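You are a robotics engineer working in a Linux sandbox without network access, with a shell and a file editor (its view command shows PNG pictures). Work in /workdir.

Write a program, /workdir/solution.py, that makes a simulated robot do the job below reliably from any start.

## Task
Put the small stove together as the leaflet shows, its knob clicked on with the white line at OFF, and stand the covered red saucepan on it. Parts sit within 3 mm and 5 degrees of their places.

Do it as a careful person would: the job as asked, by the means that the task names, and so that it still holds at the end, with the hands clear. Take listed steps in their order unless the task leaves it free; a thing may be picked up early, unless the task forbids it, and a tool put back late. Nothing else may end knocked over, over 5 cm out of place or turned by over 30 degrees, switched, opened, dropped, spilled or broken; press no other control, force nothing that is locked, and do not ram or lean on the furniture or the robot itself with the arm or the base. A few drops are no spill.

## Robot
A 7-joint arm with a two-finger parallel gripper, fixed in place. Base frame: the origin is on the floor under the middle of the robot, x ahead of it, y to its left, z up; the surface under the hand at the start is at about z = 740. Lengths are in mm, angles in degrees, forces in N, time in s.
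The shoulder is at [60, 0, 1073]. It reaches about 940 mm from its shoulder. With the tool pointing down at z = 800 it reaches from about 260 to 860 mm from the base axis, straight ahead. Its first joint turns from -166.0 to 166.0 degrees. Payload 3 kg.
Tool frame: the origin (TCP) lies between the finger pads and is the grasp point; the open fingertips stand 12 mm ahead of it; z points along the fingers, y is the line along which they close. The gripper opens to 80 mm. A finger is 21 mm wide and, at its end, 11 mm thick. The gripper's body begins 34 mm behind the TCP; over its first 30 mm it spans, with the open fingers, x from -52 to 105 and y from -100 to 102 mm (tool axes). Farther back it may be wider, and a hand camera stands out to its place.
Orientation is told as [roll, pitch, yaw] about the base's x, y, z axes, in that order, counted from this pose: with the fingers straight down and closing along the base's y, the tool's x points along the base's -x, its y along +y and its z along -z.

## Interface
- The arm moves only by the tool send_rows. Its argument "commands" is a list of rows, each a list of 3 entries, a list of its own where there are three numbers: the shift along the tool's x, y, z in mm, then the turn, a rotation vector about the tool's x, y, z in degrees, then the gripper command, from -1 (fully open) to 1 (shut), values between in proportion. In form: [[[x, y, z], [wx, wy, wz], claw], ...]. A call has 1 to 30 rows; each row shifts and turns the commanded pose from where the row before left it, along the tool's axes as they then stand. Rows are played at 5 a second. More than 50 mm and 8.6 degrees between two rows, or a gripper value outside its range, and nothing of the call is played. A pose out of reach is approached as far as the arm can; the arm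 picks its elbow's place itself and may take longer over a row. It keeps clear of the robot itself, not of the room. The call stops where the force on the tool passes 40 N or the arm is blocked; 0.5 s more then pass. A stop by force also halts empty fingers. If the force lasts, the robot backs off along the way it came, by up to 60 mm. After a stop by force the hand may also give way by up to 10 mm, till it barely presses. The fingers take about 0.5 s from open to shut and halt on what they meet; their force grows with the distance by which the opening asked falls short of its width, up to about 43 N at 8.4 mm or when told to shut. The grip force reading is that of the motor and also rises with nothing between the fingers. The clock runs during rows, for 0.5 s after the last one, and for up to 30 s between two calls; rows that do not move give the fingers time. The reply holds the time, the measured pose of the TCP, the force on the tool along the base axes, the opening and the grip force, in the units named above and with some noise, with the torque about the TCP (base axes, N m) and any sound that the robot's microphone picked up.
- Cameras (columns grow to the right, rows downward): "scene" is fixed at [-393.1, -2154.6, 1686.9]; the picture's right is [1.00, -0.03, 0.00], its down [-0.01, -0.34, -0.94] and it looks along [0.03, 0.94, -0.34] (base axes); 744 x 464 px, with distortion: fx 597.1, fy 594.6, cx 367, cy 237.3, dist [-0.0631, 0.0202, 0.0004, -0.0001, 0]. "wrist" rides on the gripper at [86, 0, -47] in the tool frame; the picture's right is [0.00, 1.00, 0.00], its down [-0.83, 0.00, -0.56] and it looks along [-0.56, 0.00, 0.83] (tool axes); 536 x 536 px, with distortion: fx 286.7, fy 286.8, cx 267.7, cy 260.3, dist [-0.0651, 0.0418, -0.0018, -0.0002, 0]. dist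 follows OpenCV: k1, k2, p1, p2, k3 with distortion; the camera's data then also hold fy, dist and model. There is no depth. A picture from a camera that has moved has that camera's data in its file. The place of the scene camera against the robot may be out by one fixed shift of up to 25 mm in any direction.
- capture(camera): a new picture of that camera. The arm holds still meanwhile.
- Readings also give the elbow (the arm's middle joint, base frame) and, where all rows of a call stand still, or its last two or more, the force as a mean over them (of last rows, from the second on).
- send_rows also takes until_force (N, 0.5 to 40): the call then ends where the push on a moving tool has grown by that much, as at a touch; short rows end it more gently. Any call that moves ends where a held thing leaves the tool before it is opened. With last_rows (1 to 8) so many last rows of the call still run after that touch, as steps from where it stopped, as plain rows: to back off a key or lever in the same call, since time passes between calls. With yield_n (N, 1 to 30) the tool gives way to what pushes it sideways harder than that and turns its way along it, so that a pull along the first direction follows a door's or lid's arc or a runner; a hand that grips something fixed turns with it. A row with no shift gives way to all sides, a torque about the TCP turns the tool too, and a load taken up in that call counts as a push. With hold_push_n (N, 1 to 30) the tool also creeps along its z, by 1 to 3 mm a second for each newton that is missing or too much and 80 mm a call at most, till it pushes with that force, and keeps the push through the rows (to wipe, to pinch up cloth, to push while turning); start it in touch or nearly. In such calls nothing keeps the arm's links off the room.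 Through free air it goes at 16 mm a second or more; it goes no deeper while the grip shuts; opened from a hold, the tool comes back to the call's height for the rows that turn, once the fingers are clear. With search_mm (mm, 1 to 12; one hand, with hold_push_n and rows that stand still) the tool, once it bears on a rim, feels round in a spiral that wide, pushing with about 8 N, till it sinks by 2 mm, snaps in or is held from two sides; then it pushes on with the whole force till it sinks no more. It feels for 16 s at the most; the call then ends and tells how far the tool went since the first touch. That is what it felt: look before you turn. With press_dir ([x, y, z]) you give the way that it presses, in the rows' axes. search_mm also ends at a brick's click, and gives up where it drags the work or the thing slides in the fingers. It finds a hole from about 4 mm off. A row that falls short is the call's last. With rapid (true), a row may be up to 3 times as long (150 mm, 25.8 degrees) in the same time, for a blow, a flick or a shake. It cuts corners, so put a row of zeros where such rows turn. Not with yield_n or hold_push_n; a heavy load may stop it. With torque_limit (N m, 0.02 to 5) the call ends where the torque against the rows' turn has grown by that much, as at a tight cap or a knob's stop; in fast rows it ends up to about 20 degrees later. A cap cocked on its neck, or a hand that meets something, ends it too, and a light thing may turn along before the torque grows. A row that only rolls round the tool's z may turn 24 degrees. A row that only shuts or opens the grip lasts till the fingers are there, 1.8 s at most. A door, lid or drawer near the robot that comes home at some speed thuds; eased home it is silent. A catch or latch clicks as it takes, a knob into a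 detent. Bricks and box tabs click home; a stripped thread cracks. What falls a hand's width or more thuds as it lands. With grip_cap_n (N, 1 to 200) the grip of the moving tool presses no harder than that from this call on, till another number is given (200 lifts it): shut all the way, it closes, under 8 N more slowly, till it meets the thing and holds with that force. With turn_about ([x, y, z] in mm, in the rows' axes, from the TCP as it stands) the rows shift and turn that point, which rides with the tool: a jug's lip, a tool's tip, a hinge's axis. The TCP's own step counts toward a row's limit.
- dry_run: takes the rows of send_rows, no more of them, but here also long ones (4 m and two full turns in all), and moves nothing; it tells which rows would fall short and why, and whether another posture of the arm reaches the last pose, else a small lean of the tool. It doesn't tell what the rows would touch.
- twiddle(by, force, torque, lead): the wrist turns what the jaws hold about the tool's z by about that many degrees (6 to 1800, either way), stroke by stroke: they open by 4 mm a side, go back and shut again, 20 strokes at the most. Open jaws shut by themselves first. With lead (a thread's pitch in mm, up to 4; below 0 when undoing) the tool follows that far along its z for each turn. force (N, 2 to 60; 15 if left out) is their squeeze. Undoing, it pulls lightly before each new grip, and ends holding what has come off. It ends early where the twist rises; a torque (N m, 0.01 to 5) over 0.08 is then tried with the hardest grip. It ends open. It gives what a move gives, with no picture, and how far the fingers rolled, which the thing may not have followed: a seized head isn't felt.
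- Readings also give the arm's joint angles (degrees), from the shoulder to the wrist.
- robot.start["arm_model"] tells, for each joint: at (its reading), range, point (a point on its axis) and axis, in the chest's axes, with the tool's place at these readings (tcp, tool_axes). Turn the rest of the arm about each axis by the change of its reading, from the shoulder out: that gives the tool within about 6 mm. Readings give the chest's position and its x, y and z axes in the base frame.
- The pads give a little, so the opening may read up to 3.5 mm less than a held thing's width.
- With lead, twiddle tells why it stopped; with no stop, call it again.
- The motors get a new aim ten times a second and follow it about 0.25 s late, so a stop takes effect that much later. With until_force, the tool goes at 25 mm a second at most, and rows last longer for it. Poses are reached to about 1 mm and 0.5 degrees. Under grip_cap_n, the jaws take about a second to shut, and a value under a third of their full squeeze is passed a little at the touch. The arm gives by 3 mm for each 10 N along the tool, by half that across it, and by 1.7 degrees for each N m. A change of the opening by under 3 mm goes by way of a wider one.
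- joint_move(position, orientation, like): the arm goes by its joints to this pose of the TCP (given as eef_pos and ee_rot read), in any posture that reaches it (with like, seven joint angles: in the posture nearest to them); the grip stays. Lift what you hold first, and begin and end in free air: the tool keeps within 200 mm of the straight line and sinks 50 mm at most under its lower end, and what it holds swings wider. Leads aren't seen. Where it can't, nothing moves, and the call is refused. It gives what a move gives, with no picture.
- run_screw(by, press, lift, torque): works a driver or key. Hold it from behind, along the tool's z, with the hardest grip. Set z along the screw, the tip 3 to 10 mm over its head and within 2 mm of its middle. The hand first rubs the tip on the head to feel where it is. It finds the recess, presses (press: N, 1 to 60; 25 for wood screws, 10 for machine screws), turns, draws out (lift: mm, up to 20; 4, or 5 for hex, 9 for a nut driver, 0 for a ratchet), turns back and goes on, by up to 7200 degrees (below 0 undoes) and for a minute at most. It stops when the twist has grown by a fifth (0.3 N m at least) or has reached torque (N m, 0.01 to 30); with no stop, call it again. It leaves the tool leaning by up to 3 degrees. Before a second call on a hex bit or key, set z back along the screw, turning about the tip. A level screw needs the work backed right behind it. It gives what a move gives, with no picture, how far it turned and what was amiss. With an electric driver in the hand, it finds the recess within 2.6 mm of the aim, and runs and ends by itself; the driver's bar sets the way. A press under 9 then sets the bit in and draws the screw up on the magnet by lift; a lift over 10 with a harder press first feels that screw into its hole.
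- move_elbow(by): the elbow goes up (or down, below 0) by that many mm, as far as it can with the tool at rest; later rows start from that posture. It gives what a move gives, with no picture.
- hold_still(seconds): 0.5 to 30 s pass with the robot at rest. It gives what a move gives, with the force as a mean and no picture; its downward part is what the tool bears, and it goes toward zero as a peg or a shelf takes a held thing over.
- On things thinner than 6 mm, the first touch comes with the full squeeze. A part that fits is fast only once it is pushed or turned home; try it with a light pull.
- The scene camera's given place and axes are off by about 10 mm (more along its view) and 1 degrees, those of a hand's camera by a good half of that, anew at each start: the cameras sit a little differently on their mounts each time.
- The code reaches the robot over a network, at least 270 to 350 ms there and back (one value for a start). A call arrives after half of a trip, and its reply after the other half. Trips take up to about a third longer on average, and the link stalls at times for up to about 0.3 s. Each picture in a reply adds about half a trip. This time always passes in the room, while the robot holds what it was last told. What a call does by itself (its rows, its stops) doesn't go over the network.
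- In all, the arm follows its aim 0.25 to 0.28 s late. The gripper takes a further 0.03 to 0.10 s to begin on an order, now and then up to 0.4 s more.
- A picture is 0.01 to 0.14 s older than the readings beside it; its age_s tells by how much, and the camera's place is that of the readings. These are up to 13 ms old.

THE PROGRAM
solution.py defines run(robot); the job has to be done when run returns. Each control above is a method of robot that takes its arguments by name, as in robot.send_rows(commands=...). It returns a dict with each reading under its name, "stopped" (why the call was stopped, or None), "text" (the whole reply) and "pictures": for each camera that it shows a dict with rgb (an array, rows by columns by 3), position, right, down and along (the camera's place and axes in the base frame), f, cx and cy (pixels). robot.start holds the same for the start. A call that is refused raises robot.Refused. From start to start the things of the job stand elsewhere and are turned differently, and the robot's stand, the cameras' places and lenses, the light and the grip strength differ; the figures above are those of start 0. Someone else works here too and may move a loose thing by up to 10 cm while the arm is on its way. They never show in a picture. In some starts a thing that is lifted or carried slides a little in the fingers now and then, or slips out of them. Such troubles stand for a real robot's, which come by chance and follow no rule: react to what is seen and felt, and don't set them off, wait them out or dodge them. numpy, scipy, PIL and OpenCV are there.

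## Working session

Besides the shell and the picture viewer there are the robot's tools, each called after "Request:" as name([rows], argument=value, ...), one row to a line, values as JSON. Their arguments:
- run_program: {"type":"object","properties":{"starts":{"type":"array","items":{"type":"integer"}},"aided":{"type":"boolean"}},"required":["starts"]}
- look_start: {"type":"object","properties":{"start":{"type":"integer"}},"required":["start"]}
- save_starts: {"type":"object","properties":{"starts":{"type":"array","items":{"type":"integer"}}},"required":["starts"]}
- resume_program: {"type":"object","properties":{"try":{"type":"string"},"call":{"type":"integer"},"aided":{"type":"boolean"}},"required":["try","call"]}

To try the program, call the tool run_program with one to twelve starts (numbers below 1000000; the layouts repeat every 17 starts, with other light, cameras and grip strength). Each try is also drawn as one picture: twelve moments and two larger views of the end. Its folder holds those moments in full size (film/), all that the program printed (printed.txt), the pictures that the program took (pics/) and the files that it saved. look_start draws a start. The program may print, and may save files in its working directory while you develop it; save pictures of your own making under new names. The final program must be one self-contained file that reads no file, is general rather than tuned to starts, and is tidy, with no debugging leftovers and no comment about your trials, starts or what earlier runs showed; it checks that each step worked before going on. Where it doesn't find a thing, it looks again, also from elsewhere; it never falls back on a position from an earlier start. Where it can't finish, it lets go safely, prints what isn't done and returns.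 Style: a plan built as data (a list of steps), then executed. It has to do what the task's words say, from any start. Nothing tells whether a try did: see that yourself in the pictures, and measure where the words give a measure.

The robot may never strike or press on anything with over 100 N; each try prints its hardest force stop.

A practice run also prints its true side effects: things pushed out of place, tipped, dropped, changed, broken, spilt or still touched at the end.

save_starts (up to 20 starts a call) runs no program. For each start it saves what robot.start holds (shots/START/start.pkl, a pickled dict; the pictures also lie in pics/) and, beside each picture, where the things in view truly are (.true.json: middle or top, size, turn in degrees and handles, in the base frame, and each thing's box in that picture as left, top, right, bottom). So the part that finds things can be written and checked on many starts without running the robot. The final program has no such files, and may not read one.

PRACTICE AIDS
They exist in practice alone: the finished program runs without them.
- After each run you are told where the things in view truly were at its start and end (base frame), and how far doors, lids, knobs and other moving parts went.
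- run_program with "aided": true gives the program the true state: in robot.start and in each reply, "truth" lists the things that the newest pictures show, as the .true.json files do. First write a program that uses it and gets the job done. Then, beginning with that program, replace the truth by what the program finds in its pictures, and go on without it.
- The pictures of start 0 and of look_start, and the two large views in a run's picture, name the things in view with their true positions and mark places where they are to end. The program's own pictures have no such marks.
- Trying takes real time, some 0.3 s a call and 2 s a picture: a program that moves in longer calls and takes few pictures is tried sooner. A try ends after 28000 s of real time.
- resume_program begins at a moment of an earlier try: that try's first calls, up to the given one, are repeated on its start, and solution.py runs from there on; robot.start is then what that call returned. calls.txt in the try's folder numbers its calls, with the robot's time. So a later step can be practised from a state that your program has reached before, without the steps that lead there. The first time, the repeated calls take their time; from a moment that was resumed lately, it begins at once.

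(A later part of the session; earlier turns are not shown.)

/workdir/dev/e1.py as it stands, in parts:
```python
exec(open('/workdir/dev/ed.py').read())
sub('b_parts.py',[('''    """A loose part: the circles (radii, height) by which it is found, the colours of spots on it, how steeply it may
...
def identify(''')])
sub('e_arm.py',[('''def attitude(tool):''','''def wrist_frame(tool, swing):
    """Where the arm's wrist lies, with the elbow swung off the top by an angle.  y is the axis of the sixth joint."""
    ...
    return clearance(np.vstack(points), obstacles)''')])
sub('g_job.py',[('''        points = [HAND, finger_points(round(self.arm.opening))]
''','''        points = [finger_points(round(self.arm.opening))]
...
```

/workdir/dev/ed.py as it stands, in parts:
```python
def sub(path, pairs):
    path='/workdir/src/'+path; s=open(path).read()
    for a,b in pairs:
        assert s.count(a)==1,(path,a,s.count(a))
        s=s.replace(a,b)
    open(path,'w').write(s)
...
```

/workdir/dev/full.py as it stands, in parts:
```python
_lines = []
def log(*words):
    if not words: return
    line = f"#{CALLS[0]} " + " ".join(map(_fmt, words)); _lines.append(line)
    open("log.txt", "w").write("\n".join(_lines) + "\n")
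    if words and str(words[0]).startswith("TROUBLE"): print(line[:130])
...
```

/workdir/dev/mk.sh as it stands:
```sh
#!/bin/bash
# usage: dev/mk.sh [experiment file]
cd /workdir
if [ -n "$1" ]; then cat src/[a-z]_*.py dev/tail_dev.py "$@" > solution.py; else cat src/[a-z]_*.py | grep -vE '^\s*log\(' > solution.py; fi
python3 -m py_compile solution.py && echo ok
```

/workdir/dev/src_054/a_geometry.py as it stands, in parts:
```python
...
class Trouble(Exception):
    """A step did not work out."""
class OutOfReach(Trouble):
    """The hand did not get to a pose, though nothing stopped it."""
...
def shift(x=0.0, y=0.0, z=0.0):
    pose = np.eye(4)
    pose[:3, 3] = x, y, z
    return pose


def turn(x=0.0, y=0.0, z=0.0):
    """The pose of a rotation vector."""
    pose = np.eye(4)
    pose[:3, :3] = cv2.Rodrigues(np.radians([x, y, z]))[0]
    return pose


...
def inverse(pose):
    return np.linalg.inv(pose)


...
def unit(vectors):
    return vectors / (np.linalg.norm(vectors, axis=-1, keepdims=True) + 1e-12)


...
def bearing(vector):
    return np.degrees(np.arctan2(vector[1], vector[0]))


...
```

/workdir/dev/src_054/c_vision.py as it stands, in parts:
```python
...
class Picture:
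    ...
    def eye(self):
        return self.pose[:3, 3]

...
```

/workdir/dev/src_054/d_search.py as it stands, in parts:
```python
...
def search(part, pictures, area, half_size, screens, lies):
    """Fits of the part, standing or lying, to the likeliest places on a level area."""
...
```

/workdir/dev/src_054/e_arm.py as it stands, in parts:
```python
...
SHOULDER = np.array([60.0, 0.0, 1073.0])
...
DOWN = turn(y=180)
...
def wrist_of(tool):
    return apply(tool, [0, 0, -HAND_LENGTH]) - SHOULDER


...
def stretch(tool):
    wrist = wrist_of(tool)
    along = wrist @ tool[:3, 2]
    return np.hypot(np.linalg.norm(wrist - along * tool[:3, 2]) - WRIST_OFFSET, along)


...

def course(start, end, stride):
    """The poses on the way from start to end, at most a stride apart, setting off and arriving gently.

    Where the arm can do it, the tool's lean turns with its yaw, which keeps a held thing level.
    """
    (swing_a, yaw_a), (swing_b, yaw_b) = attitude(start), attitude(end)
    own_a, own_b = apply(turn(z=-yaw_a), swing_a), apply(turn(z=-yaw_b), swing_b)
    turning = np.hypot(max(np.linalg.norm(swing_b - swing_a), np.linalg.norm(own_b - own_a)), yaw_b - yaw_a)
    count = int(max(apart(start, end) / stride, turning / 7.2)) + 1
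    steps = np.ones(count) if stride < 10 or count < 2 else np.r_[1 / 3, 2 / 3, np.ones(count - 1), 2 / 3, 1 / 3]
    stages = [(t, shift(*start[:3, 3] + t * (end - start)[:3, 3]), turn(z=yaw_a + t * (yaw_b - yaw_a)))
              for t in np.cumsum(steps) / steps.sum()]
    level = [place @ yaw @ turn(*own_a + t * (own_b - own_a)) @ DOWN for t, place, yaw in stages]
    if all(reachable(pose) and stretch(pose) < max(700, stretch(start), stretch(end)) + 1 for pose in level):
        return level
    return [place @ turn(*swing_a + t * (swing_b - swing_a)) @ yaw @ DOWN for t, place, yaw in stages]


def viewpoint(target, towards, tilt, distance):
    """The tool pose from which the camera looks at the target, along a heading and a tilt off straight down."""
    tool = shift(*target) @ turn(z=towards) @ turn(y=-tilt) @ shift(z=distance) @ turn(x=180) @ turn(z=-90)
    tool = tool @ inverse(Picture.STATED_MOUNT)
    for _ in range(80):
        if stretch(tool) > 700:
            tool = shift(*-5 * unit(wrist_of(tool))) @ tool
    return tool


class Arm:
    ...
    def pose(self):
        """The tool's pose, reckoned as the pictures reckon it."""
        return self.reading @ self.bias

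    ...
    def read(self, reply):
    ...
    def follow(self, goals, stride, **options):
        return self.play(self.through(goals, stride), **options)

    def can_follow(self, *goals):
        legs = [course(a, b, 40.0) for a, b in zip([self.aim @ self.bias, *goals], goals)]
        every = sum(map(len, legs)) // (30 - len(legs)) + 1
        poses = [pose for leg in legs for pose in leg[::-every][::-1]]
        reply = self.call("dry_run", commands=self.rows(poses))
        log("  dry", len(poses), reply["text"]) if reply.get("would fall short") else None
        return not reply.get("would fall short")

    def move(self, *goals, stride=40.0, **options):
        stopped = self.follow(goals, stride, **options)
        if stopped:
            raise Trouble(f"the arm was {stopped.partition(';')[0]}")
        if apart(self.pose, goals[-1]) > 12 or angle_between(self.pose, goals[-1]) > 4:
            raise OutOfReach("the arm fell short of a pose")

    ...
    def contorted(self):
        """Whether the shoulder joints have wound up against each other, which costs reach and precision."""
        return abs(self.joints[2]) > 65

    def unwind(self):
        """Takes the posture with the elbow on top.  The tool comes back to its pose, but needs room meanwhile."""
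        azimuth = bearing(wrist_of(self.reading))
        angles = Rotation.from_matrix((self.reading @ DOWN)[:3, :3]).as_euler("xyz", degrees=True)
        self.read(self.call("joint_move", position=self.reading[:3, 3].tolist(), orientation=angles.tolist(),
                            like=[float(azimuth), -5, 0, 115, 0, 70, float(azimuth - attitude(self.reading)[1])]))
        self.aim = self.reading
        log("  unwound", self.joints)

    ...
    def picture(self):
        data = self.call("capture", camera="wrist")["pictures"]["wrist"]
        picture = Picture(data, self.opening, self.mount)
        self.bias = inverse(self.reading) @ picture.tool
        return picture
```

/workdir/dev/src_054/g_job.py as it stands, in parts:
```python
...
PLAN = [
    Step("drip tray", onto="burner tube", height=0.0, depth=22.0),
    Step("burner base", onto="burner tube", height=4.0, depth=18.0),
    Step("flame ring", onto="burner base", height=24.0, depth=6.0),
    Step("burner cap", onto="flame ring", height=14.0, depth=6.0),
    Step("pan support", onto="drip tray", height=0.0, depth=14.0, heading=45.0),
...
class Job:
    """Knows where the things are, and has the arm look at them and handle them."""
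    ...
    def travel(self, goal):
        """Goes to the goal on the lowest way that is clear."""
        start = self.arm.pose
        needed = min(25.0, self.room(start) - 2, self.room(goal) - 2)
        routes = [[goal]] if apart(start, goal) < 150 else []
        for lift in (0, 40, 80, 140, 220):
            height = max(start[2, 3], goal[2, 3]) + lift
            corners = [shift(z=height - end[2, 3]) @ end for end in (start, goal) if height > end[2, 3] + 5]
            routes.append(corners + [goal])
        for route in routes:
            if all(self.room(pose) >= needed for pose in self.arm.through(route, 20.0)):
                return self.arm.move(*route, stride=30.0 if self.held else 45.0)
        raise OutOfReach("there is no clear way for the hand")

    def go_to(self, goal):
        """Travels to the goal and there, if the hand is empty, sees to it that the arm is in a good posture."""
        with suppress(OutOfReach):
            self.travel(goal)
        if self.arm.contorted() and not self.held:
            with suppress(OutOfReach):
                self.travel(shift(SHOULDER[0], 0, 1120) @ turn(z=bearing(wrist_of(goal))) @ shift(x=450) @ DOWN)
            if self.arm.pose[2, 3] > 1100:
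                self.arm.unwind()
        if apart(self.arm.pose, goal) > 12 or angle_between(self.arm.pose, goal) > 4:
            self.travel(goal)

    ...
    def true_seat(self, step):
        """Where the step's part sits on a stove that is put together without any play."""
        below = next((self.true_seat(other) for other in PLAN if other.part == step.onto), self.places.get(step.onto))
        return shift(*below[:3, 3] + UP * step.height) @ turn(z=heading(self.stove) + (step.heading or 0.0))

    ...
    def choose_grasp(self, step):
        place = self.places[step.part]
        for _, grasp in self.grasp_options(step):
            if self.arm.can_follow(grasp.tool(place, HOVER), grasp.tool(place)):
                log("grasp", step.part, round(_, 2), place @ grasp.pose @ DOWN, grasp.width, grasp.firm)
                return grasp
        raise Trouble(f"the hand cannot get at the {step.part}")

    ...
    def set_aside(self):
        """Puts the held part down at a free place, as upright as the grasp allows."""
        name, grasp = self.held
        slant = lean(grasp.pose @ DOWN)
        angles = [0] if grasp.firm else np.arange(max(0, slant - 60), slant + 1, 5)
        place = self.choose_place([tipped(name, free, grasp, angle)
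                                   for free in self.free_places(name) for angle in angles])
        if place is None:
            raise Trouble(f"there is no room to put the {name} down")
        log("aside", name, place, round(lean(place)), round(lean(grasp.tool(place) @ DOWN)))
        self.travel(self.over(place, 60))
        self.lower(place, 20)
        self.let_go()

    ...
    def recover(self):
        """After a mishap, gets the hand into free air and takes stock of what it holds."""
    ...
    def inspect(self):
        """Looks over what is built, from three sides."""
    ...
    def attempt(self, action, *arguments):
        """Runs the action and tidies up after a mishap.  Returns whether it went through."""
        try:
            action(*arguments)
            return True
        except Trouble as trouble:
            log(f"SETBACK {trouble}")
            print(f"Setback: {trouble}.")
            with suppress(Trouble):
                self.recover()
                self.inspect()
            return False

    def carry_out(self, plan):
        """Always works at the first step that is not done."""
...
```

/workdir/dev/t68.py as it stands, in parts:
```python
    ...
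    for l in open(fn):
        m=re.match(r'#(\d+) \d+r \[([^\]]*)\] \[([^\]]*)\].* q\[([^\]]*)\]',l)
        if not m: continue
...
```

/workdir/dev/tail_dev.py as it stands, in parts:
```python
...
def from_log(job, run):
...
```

Request:
resume_program(try="054_start1722", call=175)

```text
start 1722: the program ran to its end; ended at 347 s after 19 calls; force stops 0; side effects: none; picture: runs/059_start1722/film.png
truly, at the start (base frame, mm): small steel stove middle [418.0, 506.0, 794.0], turned -48.0 degrees; drip tray middle [196.0, 627.0, 753.0], turned 132.0 degrees; burner base middle [684.0, 277.0, 761.0], turned 132.0 degrees; brass flame ring middle [765.0, 319.0, 756.0], turned 6.0 degrees; small pan support middle [256.0, 814.0, 778.0], turned 142.0 degrees; red saucepan middle [533.0, 251.0, 787.0], turned -48.0 degrees; red saucepan lid middle [623.0, 405.0, 764.0], turned 132.0 degrees; stove knob middle [445.0, 723.0, 760.0], turned 108.0 degrees
truly, at the end (base frame, mm): small steel stove middle [418.0, 506.0, 794.0], turned -48.0 degrees; drip tray middle [429.0, 531.0, 828.0], turned 53.0 degrees; burner base middle [429.0, 530.0, 840.0], turned 159.0 degrees; brass flame ring middle [430.0, 530.0, 859.0], turned -72.0 degrees; burner cap middle [34.0, 751.0, 752.0], turned -14.0 degrees; small pan support middle [256.0, 814.0, 778.0], turned 142.0 degrees; red saucepan middle [533.0, 251.0, 787.0], turned -48.0 degrees; red saucepan lid middle [623.0, 405.0, 764.0], turned 132.0 degrees; stove knob middle [445.0, 723.0, 760.0], turned 108.0 degrees; blue tea towel middle [311.0, 1061.0, 758.0]
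elbow -60 335.8 [33.3, 749.7, 827.4] [-8.4, 10.0, 109.4] [65.4, 77.8, 63.4, 55.9, -71.7, 86.8, 6.2] [124.3, 320.1, 1104.6] swing 61 None | time: 335.8 | chest axes: [[1.0, -0.0001, 0.0], [0.0001, 1.0, 0.0], [0.0, 0.0, 1.0]]
[True, True, True, True]
elbow -60 338.7 [33.1, 749.6, 827.2] [-8.4, 10.0, 109.4] [62.0, 96.0, 95.7, 55.8, -105.3, 102.3, 6.5] [135.2, 316.4, 1049.9] swing 82 None | time: 338.7 | chest axes: [[1.0, -0.0001, 0.0], [0.0001, 1.0, 0.0], [0.0, 0.0, 1.0]]
[True, True, True, True]
elbow -60 341.1 [33.0, 749.7, 827.7] [-8.4, 10.0, 109.4] [62.3, 97.9, 99.0, 55.9, -108.7, 103.9, 6.1] [137.0, 322.4, 1044.9] swing 78 None | time: 341.1 | chest axes: [[1.0, 0.0, 0.0], [0.0, 1.0, 0.0], [0.0, 0.0, 1.0]]
[True, True, True, True]
elbow up 345.0 [32.8, 749.8, 827.5] [-8.3, 10.0, 109.4] [85.0, 61.4, 16.5, 58.9, -26.7, 70.8, -4.9] [64.3, 318.4, 1154.3] swing 14 None | time: 345.0 | chest axes: [[1.0, 0.0, 0.0], [0.0, 1.0, 0.0], [0.0, 0.0, 1.0]]
elbow up 346.1 [32.8, 749.8, 827.3] [-8.4, 10.0, 109.4] [85.0, 61.4, 16.6, 58.9, -26.9, 70.8, -4.8] [64.3, 318.4, 1154.3] swing 15 None | time: 346.1 | chest axes: [[1.0, 0.0, 0.0], [0.0, 1.0, 0.0], [0.0, 0.0, 1.0]]
still 347.1 [32.8, 749.8, 827.3] [-8.4, 10.0, 109.4] [85.0, 61.4, 16.6, 58.9, -26.9, 70.8, -4.8] [64.3, 318.4, 1154.3] swing 15 None | time: 347.1 | chest axes: [[1.0, 0.0, 0.0], [0.0, 1.0, 0.0], [0.0, 0.0, 1.0]]

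cpu 1
```

```bash
cd /workdir; grep -c joint_move runs/054_start1722/calls.txt; ls runs/059_start1722/film; python3 - <<'E'
import cv2,glob,numpy as np
F=sorted(glob.glob('runs/059_start1722/film/*'))
a=[cv2.imread(f) for f in ['runs/054_start1722/film/05_226s.png','runs/054_start1722/film/06_269s.png','runs/054_start1722/film/07_337s.png']+[F[i] for i in (3,5,7)]]
h,w=a[0].shape[:2]
c=[cv2.resize(x[int(.12*h):int(.62*h),int(.42*w):int(.9*w)],(460,300)) for x in a]
cv2.imwrite('dev/cmp.png',np.vstack([np.hstack(c[:3]),np.hstack(c[3:])]))
E
paste <(sed -n 125,176p runs/054_start1722/calls.txt) <(sed -n 125,176p runs/055_start1722/calls.txt) | awk '{print $1,$2,$4,$6, $2-p, $6-q; p=$2;q=$6}' | tail -30
```

```text
0
00_327s.png
01_327s.png
02_327s.png
03_345s.png
04_345s.png
05_345s.png
06_345s.png
07_345s.png
08_345s.png
09_347s.png
10_347s.png
11_347s.png
147 292.4 send_rows 289.2 3.2 3.2
148 292.7 capture 289.5 0.3 0.3
149 294.2 send_rows 291.0 1.5 1.5
150 295.2 send_rows 292.0 1 1
151 298.9 send_rows 295.6 3.7 3.6
152 300.1 send_rows 296.8 1.2 1.2
153 301.9 send_rows 298.6 1.8 1.8
154 303.9 send_rows 300.4 2 1.8
155 305.1 send_rows 301.6 1.2 1.2
156 305.4 capture 302.0 0.3 0.4
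157 307.4 send_rows 304.0 2 2
158 307.7 capture 304.2 0.3 0.2
159 309.2 send_rows 305.8 1.5 1.6
160 310.6 dry_run 307.2 1.4 1.4
161 315.7 send_rows 312.2 5.1 5
162 316.0 capture 312.5 0.3 0.3
163 319.2 send_rows 315.6 3.2 3.1
164 319.5 capture 315.7 0.3 0.1
165 321.2 send_rows 317.3 1.7 1.6
166 323.2 send_rows 319.3 2 2
167 324.4 send_rows 320.3 1.2 1
168 325.4 send_rows 321.3 1 1
169 327.6 send_rows 324.1 2.2 2.8
170 328.9 send_rows 325.7 1.3 1.6
171 329.9 send_rows 326.9 1 1.2
172 331.1 send_rows 328.1 1.2 1.2
173 333.0 send_rows  1.9 -328.1
174 335.2 send_rows  2.2 0
175 336.6 send_rows  1.4 0
176 336.9 dry_run  0.3 0
```

View /workdir/dev/cmp.png

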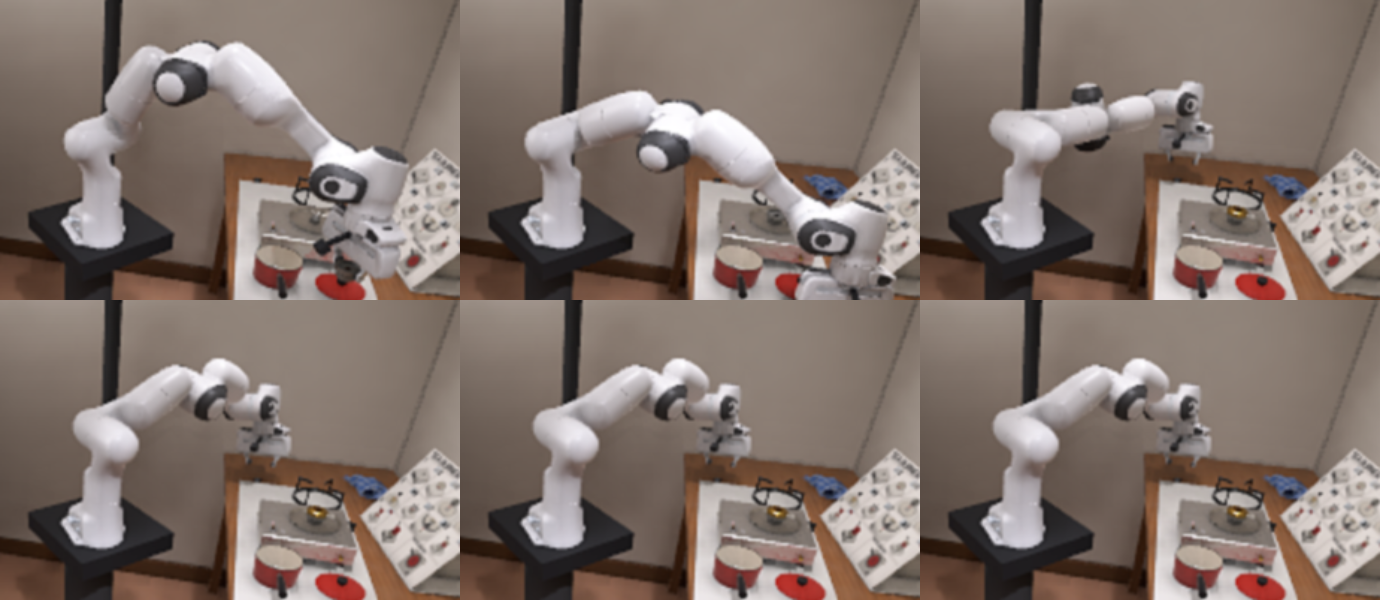

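```bash
cd /workdir; cat > dev/x53.py <<'E'
def _run(robot):
    job = Job(robot); arm = job.arm
    def state(tag, r):
        arm.read(r); arm.aim = arm.reading; q = np.radians(arm.joints)
        print(tag, r["time"], r["eef_pos"], r["ee_rot"], arm.joints, r["elbow"], "swing", round(np.degrees(np.arcsin(np.sin(q[1]) * np.sin(q[2])))), r["stopped"])
    arm.picture()
    home = arm.pose
    arm.move(shift(z=250) @ home)
    angles = Rotation.from_matrix((arm.reading @ DOWN)[:3, :3]).as_euler("xyz", degrees=True)
    state("joint", robot.joint_move(position=arm.reading[:3, 3].tolist(), orientation=angles.tolist(), like=[115, 70, -70, 56, 70, 95, -10]))
    arm.follow([home], 30.0); state("home", robot.hold_still(seconds=0.5))
    for by in (-60, -100):
        state(f"elbow {by}", robot.move_elbow(by=by))
        print([arm.can_follow(goal) for goal in (shift(z=60) @ arm.pose, shift(z=-66) @ arm.pose, shift(0, -100, 100) @ arm.pose, shift(400, 400, 1100) @ DOWN)])
    arm.follow([shift(z=-45) @ home], 5.0); state("down", robot.hold_still(seconds=0.5))
    arm.follow([home], 15.0); state("up", robot.hold_still(seconds=0.5))
    print([arm.can_follow(goal) for goal in (shift(z=60) @ arm.pose, shift(z=-66) @ arm.pose, shift(0, -100, 100) @ arm.pose, shift(400, 400, 1100) @ DOWN)])
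    robot.hold_still(seconds=15)
    state("elbow up", robot.move_elbow(by=400))
    print([arm.can_follow(goal) for goal in (shift(z=60) @ arm.pose, shift(z=-66) @ arm.pose, shift(0, -100, 100) @ arm.pose, shift(400, 400, 1100) @ DOWN)])
    print("\n".join(l[:400] for l in _lines))
E
dev/mk.sh dev/full.py dev/x53.py
```

```text
ok
```

Request:
resume_program(try="054_start1722", call=175)

```text
start 1722: the program ran to its end; ended at 378 s after 29 calls; force stops 0; side effects: none; picture: runs/060_start1722/film.png
truly, at the start (base frame, mm): small steel stove middle [418.0, 506.0, 794.0], turned -48.0 degrees; drip tray middle [196.0, 627.0, 753.0], turned 132.0 degrees; burner base middle [684.0, 277.0, 761.0], turned 132.0 degrees; brass flame ring middle [765.0, 319.0, 756.0], turned 6.0 degrees; small pan support middle [256.0, 814.0, 778.0], turned 142.0 degrees; red saucepan middle [533.0, 251.0, 787.0], turned -48.0 degrees; red saucepan lid middle [623.0, 405.0, 764.0], turned 132.0 degrees; stove knob middle [445.0, 723.0, 760.0], turned 108.0 degrees
truly, at the end (base frame, mm): small steel stove middle [418.0, 506.0, 794.0], turned -48.0 degrees; drip tray middle [429.0, 531.0, 828.0], turned 53.0 degrees; burner base middle [429.0, 530.0, 840.0], turned 159.0 degrees; brass flame ring middle [430.0, 530.0, 859.0], turned -72.0 degrees; burner cap middle [34.0, 751.0, 752.0], turned -14.0 degrees; small pan support middle [256.0, 814.0, 778.0], turned 142.0 degrees; red saucepan middle [533.0, 251.0, 787.0], turned -48.0 degrees; red saucepan lid middle [623.0, 405.0, 764.0], turned 132.0 degrees; stove knob middle [445.0, 723.0, 760.0], turned 108.0 degrees; blue tea towel middle [311.0, 1061.0, 758.0]
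joint 339.4 [32.3, 747.9, 1077.1] [-8.4, 9.7, 109.4] [103.7, 59.7, -30.4, 26.9, 14.7, 102.7, -21.7] [29.3, 311.2, 1169.6] swing -26 None
home 343.9 [32.9, 750.9, 828.7] [-8.4, 9.7, 109.4] [110.9, 63.5, -28.7, 59.8, 16.1, 68.4, -21.7] [-16.3, 309.5, 1147.6] swing -25 None
elbow -60 345.9 [31.2, 751.9, 829.7] [-8.3, 9.5, 109.6] [126.5, 82.4, -71.0, 56.3, 60.5, 81.6, -35.0] [-64.5, 302.2, 1089.1] swing -70 None
[True, True, True, True]
elbow -100 348.8 [33.3, 751.4, 828.1] [-8.4, 9.7, 109.4] [127.7, 98.3, -97.9, 55.2, 88.7, 94.4, -37.6] [-69.1, 299.9, 1040.0] swing -79 None
[True, True, True, True]
down 354.0 [32.9, 748.0, 782.1] [-8.5, 9.8, 109.5] [127.4, 92.0, -79.6, 55.1, 72.9, 83.2, -35.9] [-65.3, 300.8, 1045.9] swing -79 None
up 357.6 [33.0, 749.8, 827.4] [-8.0, 10.0, 109.5] [127.0, 85.0, -75.1, 55.9, 64.8, 83.9, -35.8] [-66.2, 301.8, 1080.6] swing -74 None
[True, True, True, True]
elbow up 376.8 [33.1, 750.5, 827.9] [-8.1, 10.0, 109.5] [102.9, 61.1, -14.5, 59.3, 2.5, 68.1, -16.4] [11.0, 311.9, 1155.5] swing -13 None
[True, True, True, True]

cpu 1
```

```bash
cd /workdir; ls runs/060_start1722/film; python3 - <<'E'
import cv2,glob,numpy as np
F=sorted(glob.glob('runs/060_start1722/film/*'))
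a=[cv2.imread(f) for f in ['runs/054_start1722/film/07_337s.png','runs/054_start1722/film/11_871s.png']+[F[i] for i in (3,5,6,8)]]
h,w=a[0].shape[:2]
c=[cv2.resize(x[int(.15*h):int(.55*h),int(.43*w):int(.8*w)],(474,320),interpolation=cv2.INTER_CUBIC) for x in a]
cv2.imwrite('dev/cmp.png',np.vstack([np.hstack(c[:3]),np.hstack(c[3:])]))
E
```

```text
00_327s.png
01_327s.png
02_346s.png
03_346s.png
04_346s.png
05_346s.png
06_375s.png
07_375s.png
08_375s.png
09_375s.png
10_378s.png
11_378s.png
```

View /workdir/dev/cmp.png

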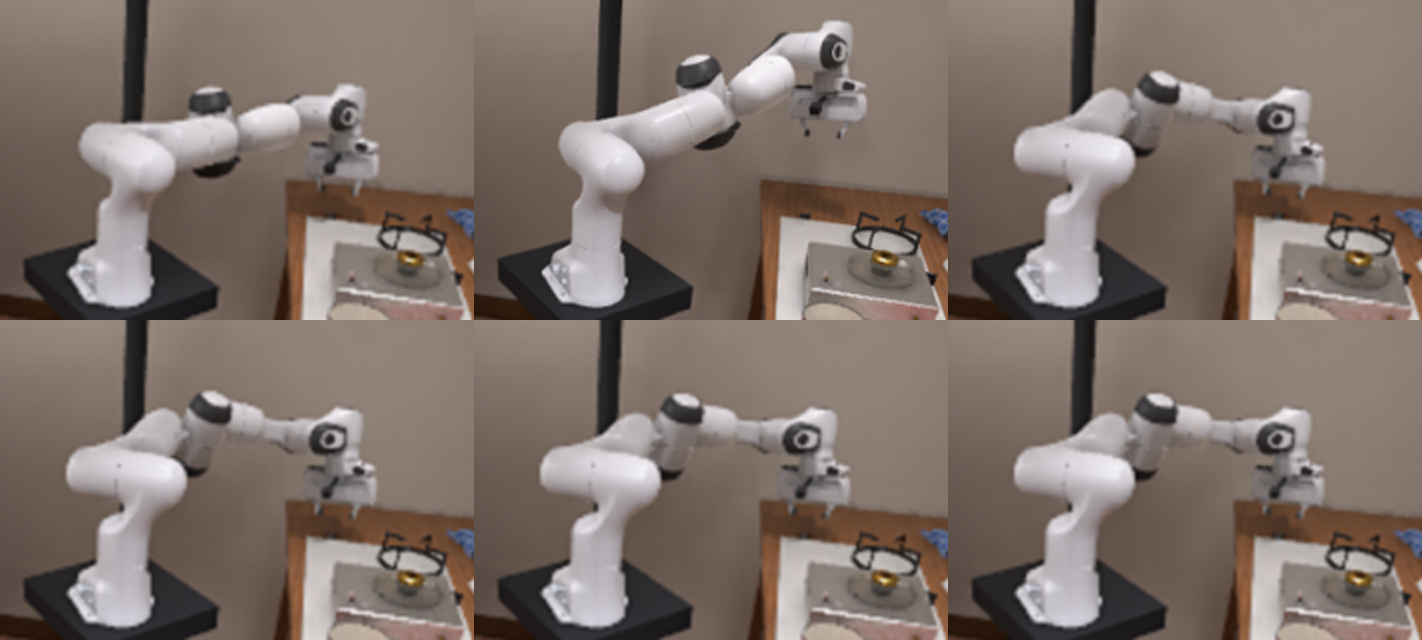

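```bash
cd /workdir; cat > dev/x55.py <<'E'
ATTEMPTS = 3
def _run(robot):
    job = Job(robot); arm = job.arm
    from_log(job, "057_start1722")
    for s in PLAN[:3]: job.places[s.part] = job.true_seat(s)
    def state(tag, r):
        arm.read(r); arm.aim = arm.reading; q = np.radians(arm.joints)
        print(tag, r["time"], r["eef_pos"], r["ee_rot"], arm.joints, r["elbow"], "swing", round(np.degrees(np.arcsin(np.sin(q[1]) * np.sin(q[2])))), r["stopped"])
    arm.picture()
    home = arm.pose
    arm.move(shift(z=120) @ home)
    for by in (-100, -100, -100):
        state(f"elbow {by}", robot.move_elbow(by=by))
    arm.follow([shift(z=-45) @ home], 5.0); state("down", robot.hold_still(seconds=0.5))
    arm.follow([home], 15.0); state("up", robot.hold_still(seconds=0.5))
    job.attempt(job.inspect)
    try: job.carry_out(PLAN[:4])
    except Trouble as t: print("Stopped", t)
    print("\n".join(l[:330] for l in _lines[:14]))
E
dev/mk.sh dev/full.py dev/x55.py
```

```text
ok
```

Request:
resume_program(try="054_start1722", call=175)

```text
start 1722: the program ran to its end; ended at 457 s after 56 calls; force stops 0; side effects: none; picture: runs/061_start1722/film.png
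truly, at the start (base frame, mm): small steel stove middle [418.0, 506.0, 794.0], turned -48.0 degrees; drip tray middle [196.0, 627.0, 753.0], turned 132.0 degrees; burner base middle [684.0, 277.0, 761.0], turned 132.0 degrees; brass flame ring middle [765.0, 319.0, 756.0], turned 6.0 degrees; small pan support middle [256.0, 814.0, 778.0], turned 142.0 degrees; red saucepan middle [533.0, 251.0, 787.0], turned -48.0 degrees; red saucepan lid middle [623.0, 405.0, 764.0], turned 132.0 degrees; stove knob middle [445.0, 723.0, 760.0], turned 108.0 degrees
truly, at the end (base frame, mm): small steel stove middle [418.0, 506.0, 794.0], turned -48.0 degrees; drip tray middle [429.0, 531.0, 828.0], turned 53.0 degrees; burner base middle [429.0, 530.0, 840.0], turned 159.0 degrees; brass flame ring middle [430.0, 530.0, 859.0], turned -72.0 degrees; burner cap middle [430.0, 530.0, 871.0], turned -49.0 degrees; small pan support middle [256.0, 814.0, 778.0], turned 142.0 degrees; red saucepan middle [533.0, 251.0, 787.0], turned -48.0 degrees; red saucepan lid middle [623.0, 405.0, 764.0], turned 132.0 degrees; stove knob middle [445.0, 723.0, 760.0], turned 108.0 degrees; white work board middle [408.0, 510.0, 743.0], turned -48.0 degrees; leaflet middle [628.0, 786.0, 873.0], turned -41.0 degrees
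elbow -100 338.8 [33.0, 749.9, 947.8] [-8.5, 10.0, 109.3] [64.1, 87.4, 101.1, 52.8, -102.4, 111.2, 4.6] [127.9, 319.9, 1101.2] swing 79 None
elbow -100 340.2 [32.2, 749.7, 947.7] [-8.5, 10.0, 109.4] [67.1, 96.4, 118.0, 53.7, -121.1, 118.7, 2.1] [118.6, 319.4, 1077.4] swing 61 None
elbow -100 341.4 [32.3, 749.7, 947.8] [-8.6, 10.1, 109.4] [67.2, 96.4, 118.0, 53.7, -121.1, 118.7, 2.1] [116.7, 321.9, 1076.4] swing 61 None
down 351.1 [32.5, 748.6, 782.9] [-8.4, 9.7, 109.3] [63.7, 87.1, 72.9, 54.7, -84.7, 88.6, 7.4] [129.2, 316.6, 1062.1] swing 73 None
up 354.3 [32.7, 749.9, 827.3] [-8.0, 10.0, 109.5] [63.4, 83.3, 73.8, 55.2, -81.9, 91.6, 6.7] [132.6, 316.0, 1085.7] swing 73 None
#77   unwound [39.6, -18.6, 6.6, 131.1, 1.9, 67.4, -1.4]
#85   remeasure flame ring [s0.68 c0.00 n573] (-0.7 -0.2 -0.0|0.1 -0.2 0.0)
#85   remeasure burner base [s0.69 c0.00 n246] (-0.3 0.5 0.0|0.1 -0.3 0.0)
#85   remeasure drip tray [s0.67 c0.00 n1008] (-0.3 0.6 -0.2|-0.0 0.2 0.0)
#85 STEP burner cap 1
#87 grasp burner cap 2.66 (31.8 754.0 762.0|-16.4 0.1 110.1) 32.4 True
#89   measure burner cap 1 [s0.91 c1.00 n53] (-0.2 0.1 -0.0|0.4 -0.2 0.0) 22.7
#91   measure burner cap 2 [s0.83 c1.00 n144] (-0.3 0.2 0.0|0.8 0.3 -0.0) 21.9
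#91   wrist room 40.0
#95     settle (-0.0 -0.2 -1.0|0.1 -0.3 -0.1)
#95   at grasp False (-0.0 -0.2 -1.0|0.1 -0.3 -0.1)
#96   measure burner cap 3 [s0.73 c0.99 n249] (0.5 -0.9 0.8|-1.3 -0.4 0.0) 23.1
#97   gripped 30.7 [-0.2 -0.4 -0.6] (-0.0 0.0 0.2|-0.0 -0.0 -0.0)
#100   held burner cap [s0.71 c0.97 n64] (-0.2 0.6 -0.4|-0.4 -0.6 0.0)
cpu 19
```

```bash
cd /workdir; python3 - <<'E'
import glob,re,numpy as np
rows=[]
for f in sorted(glob.glob('runs/0*/arm.txt')):
    q=[];
    for l in open(f):
        m=re.search(r'q\[([^\]]*)\]',l)
        if m: q.append([float(x) for x in m[1].split(',')])
    if len(q)<100: continue
    q=np.array(q); rows.append((round(q[:,3].min()),f.split('/')[1]))
print(len(rows),sorted(rows)[:25])
exec(''.join(open(f).read() for f in sorted(glob.glob('src/[a-f]_*.py'))).replace('log(','(lambda *a:0)('))
R=np.eye(4); R[:3,:3]=Rotation.from_euler('xyz',[-8.1,11.2,109.8],degrees=True).as_matrix()@DOWN[:3,:3]
for p in ((25.6,759.7,998),(25.6,759.7,891),(24.7,761.2,815.2),(25.6,761.9,784.5),(31.3,754.4,761.9),(33,749.8,827.4),(33,749.8,1120)):
    print(p,round(stretch(shift(*p)@R),1))
span=lambda q4: np.hypot(*(np.array([316,82.5])+turn(z=-q4)[:2,:2]@[384,-82.5]*[1,1]))
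def L(q4):
    a=np.array([82.5,316.]); b=np.array([-82.5,384.]); t=np.radians(q4); b=np.array([b[0]*np.cos(t)+b[1]*np.sin(t),-b[0]*np.sin(t)+b[1]*np.cos(t)]); return np.linalg.norm(a+b)
print([(q,round(L(q),1)) for q in (6,10,15,20,27,34,40,45,48.6,55,60)])
E
cat > dev/x53.py <<'E'
def _run(robot):
    job = Job(robot); arm = job.arm
    def state(tag, r):
        arm.read(r); arm.aim = arm.reading
        print(tag, r["time"], r["eef_pos"], r["ee_rot"], arm.joints, r["elbow"], round(stretch(arm.reading), 1), r["stopped"])
    arm.picture()
    home = arm.pose
    arm.move(shift(-8, 10, 140) @ home)
    angles = Rotation.from_matrix((arm.reading @ DOWN)[:3, :3]).as_euler("xyz", degrees=True)
    state("up", robot.hold_still(seconds=0.5))
    state("joint", robot.joint_move(position=arm.reading[:3, 3].tolist(), orientation=angles.tolist(), like=[85, 85, 20, 10, -25, 105, -5]))
    print(arm.follow([shift(-8, 10, 0) @ home], 15.0)); state("home", robot.hold_still(seconds=0.5))
    print(arm.follow([shift(0, 0, -50) @ home], 5.0)); state("down", robot.hold_still(seconds=0.5))
    print(arm.follow([home], 15.0)); state("up", robot.hold_still(seconds=0.5))
    print([arm.can_follow(goal) for goal in (shift(z=60) @ arm.pose, shift(z=-66) @ arm.pose, shift(0, -100, 100) @ arm.pose, shift(400, 400, 1100) @ DOWN)])
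    print("\n".join(l[:400] for l in _lines))
E
dev/mk.sh dev/full.py dev/x53.py
```

```text
97 [(22, '037_start33'), (22, '051_start105'), (23, '036_start29'), (23, '047_start131'), (24, '027_start5'), (24, '044_start109'), (24, '045_start117'), (25, '027_start3'), (25, '030_start18'), (25, '035_start20'), (25, '045_start105'), (25, '045_start118'), (25, '046_start105'), (25, '048_start139'), (26, '022_start15'), (26, '027_start12'), (26, '030_start32'), (26, '044_start103'), (26, '044_start105'), (26, '047_start135'), (26, '048_start137'), (27, '043_start41'), (27, '045_start114'), (28, '021_start7'), (28, '023_start1')]
(25.6, 759.7, 998) 717.5
(25.6, 759.7, 891) 704.6
(24.7, 761.2, 815.2) 706.8
(25.6, 761.9, 784.5) 710.0
(31.3, 754.4, 761.9) 704.8
(33, 749.8, 827.4) 694.0
(33, 749.8, 1120) 740.7
[(6, np.float64(707.7)), (10, np.float64(711.7)), (15, np.float64(715.6)), (20, np.float64(718.1)), (27, np.float64(719.4)), (34, np.float64(717.9)), (40, np.float64(714.6)), (45, np.float64(710.3)), (48.6, np.float64(706.4)), (55, np.float64(697.8)), (60, np.float64(689.6))]
ok
```

Request:
resume_program(try="054_start1722", call=175)

```text
start 1722: the program ran to its end; ended at 353 s after 14 calls; force stops 0; side effects: none; picture: runs/062_start1722/film.png
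truly, at the start (base frame, mm): small steel stove middle [418.0, 506.0, 794.0], turned -48.0 degrees; drip tray middle [196.0, 627.0, 753.0], turned 132.0 degrees; burner base middle [684.0, 277.0, 761.0], turned 132.0 degrees; brass flame ring middle [765.0, 319.0, 756.0], turned 6.0 degrees; small pan support middle [256.0, 814.0, 778.0], turned 142.0 degrees; red saucepan middle [533.0, 251.0, 787.0], turned -48.0 degrees; red saucepan lid middle [623.0, 405.0, 764.0], turned 132.0 degrees; stove knob middle [445.0, 723.0, 760.0], turned 108.0 degrees
truly, at the end (base frame, mm): small steel stove middle [418.0, 506.0, 794.0], turned -48.0 degrees; drip tray middle [429.0, 531.0, 828.0], turned 53.0 degrees; burner base middle [429.0, 530.0, 840.0], turned 159.0 degrees; brass flame ring middle [430.0, 530.0, 859.0], turned -72.0 degrees; burner cap middle [34.0, 751.0, 752.0], turned -14.0 degrees; small pan support middle [256.0, 814.0, 778.0], turned 142.0 degrees; red saucepan middle [533.0, 251.0, 787.0], turned -48.0 degrees; red saucepan lid middle [623.0, 405.0, 764.0], turned 132.0 degrees; stove knob middle [445.0, 723.0, 760.0], turned 108.0 degrees; blue tea towel middle [311.0, 1061.0, 758.0]
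up 337.1 [24.7, 760.0, 967.5] [-8.3, 9.9, 109.5] [89.1, 56.2, 13.4, 46.7, -21.3, 86.4, -9.8] [47.9, 307.9, 1180.2] 707.8 None
joint 338.8 [24.6, 760.0, 967.4] [-8.3, 9.9, 109.5] [80.8, 59.7, 33.6, 45.6, -38.1, 89.9, -5.1] [63.3, 312.6, 1171.9] 707.8 None
None
home 343.5 [24.5, 760.4, 828.0] [-8.3, 9.9, 109.5] [79.1, 68.5, 33.2, 51.0, -42.4, 77.6, -1.1] [77.5, 323.2, 1126.1] 700.7 None
None
down 347.8 [33.0, 749.1, 777.0] [-8.3, 9.9, 109.5] [77.4, 70.1, 31.8, 56.0, -43.4, 71.7, 0.6] [83.1, 322.8, 1117.9] 692.9 None
None
up 351.3 [32.3, 748.5, 827.8] [-8.3, 9.9, 109.5] [76.4, 64.6, 32.9, 58.7, -41.8, 74.5, 0.2] [89.8, 317.3, 1148.3] 688.2 None
[True, True, True, True]

cpu 1
```

```bash
cd /workdir; cat dev/ed.py; python3 - <<'E'
exec(open('dev/ed.py').read())
sub('e_arm.py',[
('''def course(start, end, stride):''','''def drawn_in(tool, most=700.0):
    """The tool pose, brought nearer to the robot until the arm is stretched no further than this."""
    for _ in range(80):
        if stretch(tool) > most:
            tool = shift(*-5 * unit(wrist_of(tool) * [1, 1, 0])) @ tool
    return tool


def course(start, end, stride):'''),
('''    tool = tool @ inverse(Picture.STATED_MOUNT)
    for _ in range(80):
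        if stretch(tool) > 700:
            tool = shift(*-5 * unit(wrist_of(tool))) @ tool
    return tool
''','''    return drawn_in(tool @ inverse(Picture.STATED_MOUNT))
'''),
('''    def unwind(self):''','''    def overstretched(self):
        """Whether the elbow has gone through its straight position, beyond which the arm can hardly shorten."""
        return self.joints[3] < 20

    def unwind(self):'''),
])
sub('g_job.py',[
('''            corners = [shift(z=height - end[2, 3]) @ end for end in (start, goal) if height > end[2, 3] + 5]
''','''            corners = [drawn_in(shift(z=height - end[2, 3]) @ end, max(700.0, stretch(end)))
                       for end in (start, goal) if height > end[2, 3] + 5]
'''),
('''    def go_to(self, goal):
        """Travels to the goal and there, if the hand is empty, sees to it that the arm is in a good posture."""
        with suppress(OutOfReach):
            self.travel(goal)
        if self.arm.contorted() and not self.held:
            with suppress(OutOfReach):
                self.travel(shift(SHOULDER[0], 0, 1120) @ turn(z=bearing(wrist_of(goal))) @ shift(x=450) @ DOWN)
            if self.arm.pose[2, 3] > 1100:
                self.arm.unwind()
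''','''    def cramped(self):
        """Whether the arm needs another posture.  With a part in the hand, it makes do with a poor one."""
        return self.arm.overstretched() or self.arm.contorted() and not self.held

    def loosen(self):
        """Takes the hand high over the table and there brings the arm into a good posture."""
        rest = shift(SHOULDER[0], 0, 1120) @ turn(z=bearing(wrist_of(self.arm.pose))) @ shift(x=450) @ DOWN
        for _ in range(4):
            with suppress(OutOfReach):
                self.travel(rest)
            if self.arm.pose[2, 3] > 1100:
                return self.arm.unwind()

    def go_to(self, goal):
        """Travels to the goal and sees to it that the arm is in a good posture there."""
        with suppress(OutOfReach):
            self.travel(goal)
        if self.cramped():
            self.loosen()
'''),
('''        raise Trouble(f"the hand cannot get at the {step.part}")''','''        raise OutOfReach(f"the hand cannot get at the {step.part}")'''),
('''            raise Trouble(f"there is no room to put the {name} down")''','''            raise OutOfReach(f"there is no room to put the {name} down")'''),
('''                self.recover()
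                self.inspect()
''','''                self.recover()
                if isinstance(trouble, OutOfReach) or self.cramped():
                    self.loosen()
                self.inspect()
'''),
])
E
cat > dev/x55.py <<'E'
ATTEMPTS = 4
def _run(robot):
    job = Job(robot); arm = job.arm
    from_log(job, "057_start1722")
    for s in PLAN[:3]: job.places[s.part] = job.true_seat(s)
    def state(tag, r):
        arm.read(r); arm.aim = arm.reading
        print(tag, r["time"], r["eef_pos"], r["ee_rot"], arm.joints, r["elbow"], round(stretch(arm.reading), 1), r["stopped"])
    arm.picture()
    home = arm.pose
    arm.move(shift(-8, 15, 140) @ home)
    angles = Rotation.from_matrix((arm.reading @ DOWN)[:3, :3]).as_euler("xyz", degrees=True)
    for like in ([88, 72, 0, 12, -10, 115, -10], [85, 85, 0, 8, -10, 120, -10], [88, 95, 0, 6, 0, 130, -10]):
        state("joint", robot.joint_move(position=arm.reading[:3, 3].tolist(), orientation=angles.tolist(), like=like))
        if arm.joints[3] < 22: break
    for k in range(4):
        if arm.joints[3] < 22: break
        arm.follow([shift(-8, 10, 175 + 10 * k) @ home], 45.0); state("corner", robot.hold_still(seconds=0.5))
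        arm.follow([shift(-8, 12, 62) @ home], 45.0); state("hover", robot.hold_still(seconds=0.5))
    print(arm.follow([shift(-8, 12, 0) @ home], 15.0)); state("home", robot.hold_still(seconds=0.5))
    print(arm.follow([shift(0, 0, -45) @ home], 5.0)); state("down", robot.hold_still(seconds=0.5))
    print(arm.follow([home], 15.0)); state("up", robot.hold_still(seconds=0.5))
    print([arm.can_follow(goal) for goal in (shift(z=60) @ arm.pose, shift(z=-66) @ arm.pose, shift(0, -100, 100) @ arm.pose, shift(400, 400, 1100) @ DOWN)])
    if arm.joints[3] < 22:
        try: job.carry_out(PLAN[:4])
        except Trouble as t: print("Stopped", t)
    print("\n".join(l[:330] for l in _lines[:4]))
E
dev/mk.sh dev/full.py dev/x55.py
```

```text
def sub(path, pairs):
    path='/workdir/src/'+path; s=open(path).read()
    for a,b in pairs:
        assert s.count(a)==1,(path,a,s.count(a))
        s=s.replace(a,b)
    open(path,'w').write(s)
def between(path,a,b,new):
    path='/workdir/src/'+path; s=open(path).read(); i=s.index(a); j=s.index(b,i) if b else len(s)
    open(path,'w').write(s[:i]+new+s[j:])
ok
```

Request:
resume_program(try="054_start1722", call=175)

```text
start 1722: the program ran to its end; ended at 378 s after 31 calls; force stops 0; side effects: none; picture: runs/063_start1722/film.png
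truly, at the start (base frame, mm): small steel stove middle [418.0, 506.0, 794.0], turned -48.0 degrees; drip tray middle [196.0, 627.0, 753.0], turned 132.0 degrees; burner base middle [684.0, 277.0, 761.0], turned 132.0 degrees; brass flame ring middle [765.0, 319.0, 756.0], turned 6.0 degrees; small pan support middle [256.0, 814.0, 778.0], turned 142.0 degrees; red saucepan middle [533.0, 251.0, 787.0], turned -48.0 degrees; red saucepan lid middle [623.0, 405.0, 764.0], turned 132.0 degrees; stove knob middle [445.0, 723.0, 760.0], turned 108.0 degrees
truly, at the end (base frame, mm): small steel stove middle [418.0, 506.0, 794.0], turned -48.0 degrees; drip tray middle [429.0, 531.0, 828.0], turned 53.0 degrees; burner base middle [429.0, 530.0, 840.0], turned 159.0 degrees; brass flame ring middle [430.0, 530.0, 859.0], turned -72.0 degrees; burner cap middle [34.0, 751.0, 752.0], turned -14.0 degrees; small pan support middle [256.0, 814.0, 778.0], turned 142.0 degrees; red saucepan middle [533.0, 251.0, 787.0], turned -48.0 degrees; red saucepan lid middle [623.0, 405.0, 764.0], turned 132.0 degrees; stove knob middle [445.0, 723.0, 760.0], turned 108.0 degrees; blue tea towel middle [311.0, 1061.0, 758.0]
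joint 337.3 [24.6, 764.9, 967.3] [-8.2, 9.9, 109.5] [85.3, 60.6, 25.1, 40.9, -31.4, 90.3, -7.9] [48.9, 317.0, 1168.4] 712.7 None
joint 338.4 [24.6, 765.2, 967.7] [-8.3, 9.9, 109.4] [83.1, 61.9, 31.5, 40.4, -37.0, 91.5, -6.6] [54.3, 316.6, 1158.9] 713.0 None
joint 339.4 [24.4, 765.1, 967.4] [-8.3, 9.9, 109.5] [83.1, 61.9, 31.4, 40.4, -36.9, 91.5, -6.7] [54.3, 316.6, 1158.9] 712.8 None
corner 341.8 [26.9, 760.1, 1002.4] [-8.3, 9.9, 109.5] [83.3, 59.6, 31.5, 39.2, -36.2, 94.6, -7.6] [53.4, 307.8, 1173.4] 713.8 None
hover 345.1 [23.3, 761.5, 889.5] [-8.3, 9.9, 109.5] [80.8, 62.9, 30.1, 50.5, -37.0, 81.5, -3.3] [69.9, 317.0, 1152.2] 701.8 None
corner 348.4 [23.5, 759.0, 1012.0] [-8.3, 9.9, 109.5] [84.6, 59.4, 29.7, 37.5, -34.8, 95.8, -8.2] [50.7, 309.7, 1174.2] 715.0 None
hover 351.7 [25.8, 762.7, 890.0] [-8.3, 9.9, 109.5] [79.9, 63.8, 32.3, 49.6, -39.1, 82.4, -3.1] [70.2, 316.1, 1148.4] 702.8 None
corner 355.0 [26.9, 759.5, 1022.1] [-8.3, 9.9, 109.5] [85.2, 61.0, 31.3, 33.1, -36.7, 98.4, -9.2] [44.8, 310.5, 1162.7] 717.4 None
hover 358.3 [23.1, 762.7, 889.6] [-8.3, 9.9, 109.5] [81.0, 63.4, 30.3, 49.6, -37.3, 81.9, -3.5] [69.5, 317.5, 1153.1] 703.0 None
corner 361.8 [24.8, 758.7, 1031.4] [-8.3, 9.8, 109.4] [88.5, 63.6, 27.6, 25.6, -34.5, 101.6, -11.3] [31.0, 315.1, 1144.9] 718.6 None
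hover 365.3 [24.6, 762.4, 891.7] [-8.3, 9.8, 109.4] [82.5, 62.1, 26.2, 50.2, -33.6, 80.9, -4.5] [64.0, 316.5, 1155.3] 702.4 None
None
home 369.0 [25.4, 761.0, 825.3] [-8.3, 9.9, 109.8] [82.8, 66.9, 24.8, 51.1, -34.5, 75.4, -3.7] [64.7, 324.9, 1130.3] 701.2 None
None
down 372.9 [34.0, 749.8, 782.9] [-8.2, 10.0, 109.3] [81.2, 67.5, 23.9, 56.4, -35.2, 70.0, -1.9] [75.5, 321.7, 1123.5] 693.4 None
None
up 376.2 [32.1, 750.1, 828.0] [-8.2, 10.0, 109.3] [80.8, 63.1, 24.7, 58.1, -34.2, 72.8, -2.3] [75.3, 319.5, 1148.8] 690.4 None
[True, True, True, True]

cpu 1
```

```bash
cd /workdir; python3 - <<'E'
s=open('dev/x55.py').read()
i=s.index('    for like in'); j=s.index('    print(arm.follow([shift(-8, 12, 0)')
s=s[:i]+'''    for k, (h, by) in enumerate(((205, 0), (215, 0), (230, 0), (208, -30), (215, -60), (205, -100), (250, 0), (212, -100))):
        if arm.joints[3] < 22: break
        arm.follow([shift(-8, 10, h) @ home], 45.0); state("corner", robot.hold_still(seconds=0.5))
        if by: state("elbow", robot.move_elbow(by=by))
        arm.follow([shift(-8, 12, 62) @ home], 45.0); state("hover", robot.hold_still(seconds=0.5))
'''+s[j:]
open('dev/x55.py','w').write(s)
E
dev/mk.sh dev/full.py dev/x55.py
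```

```text
ok
```

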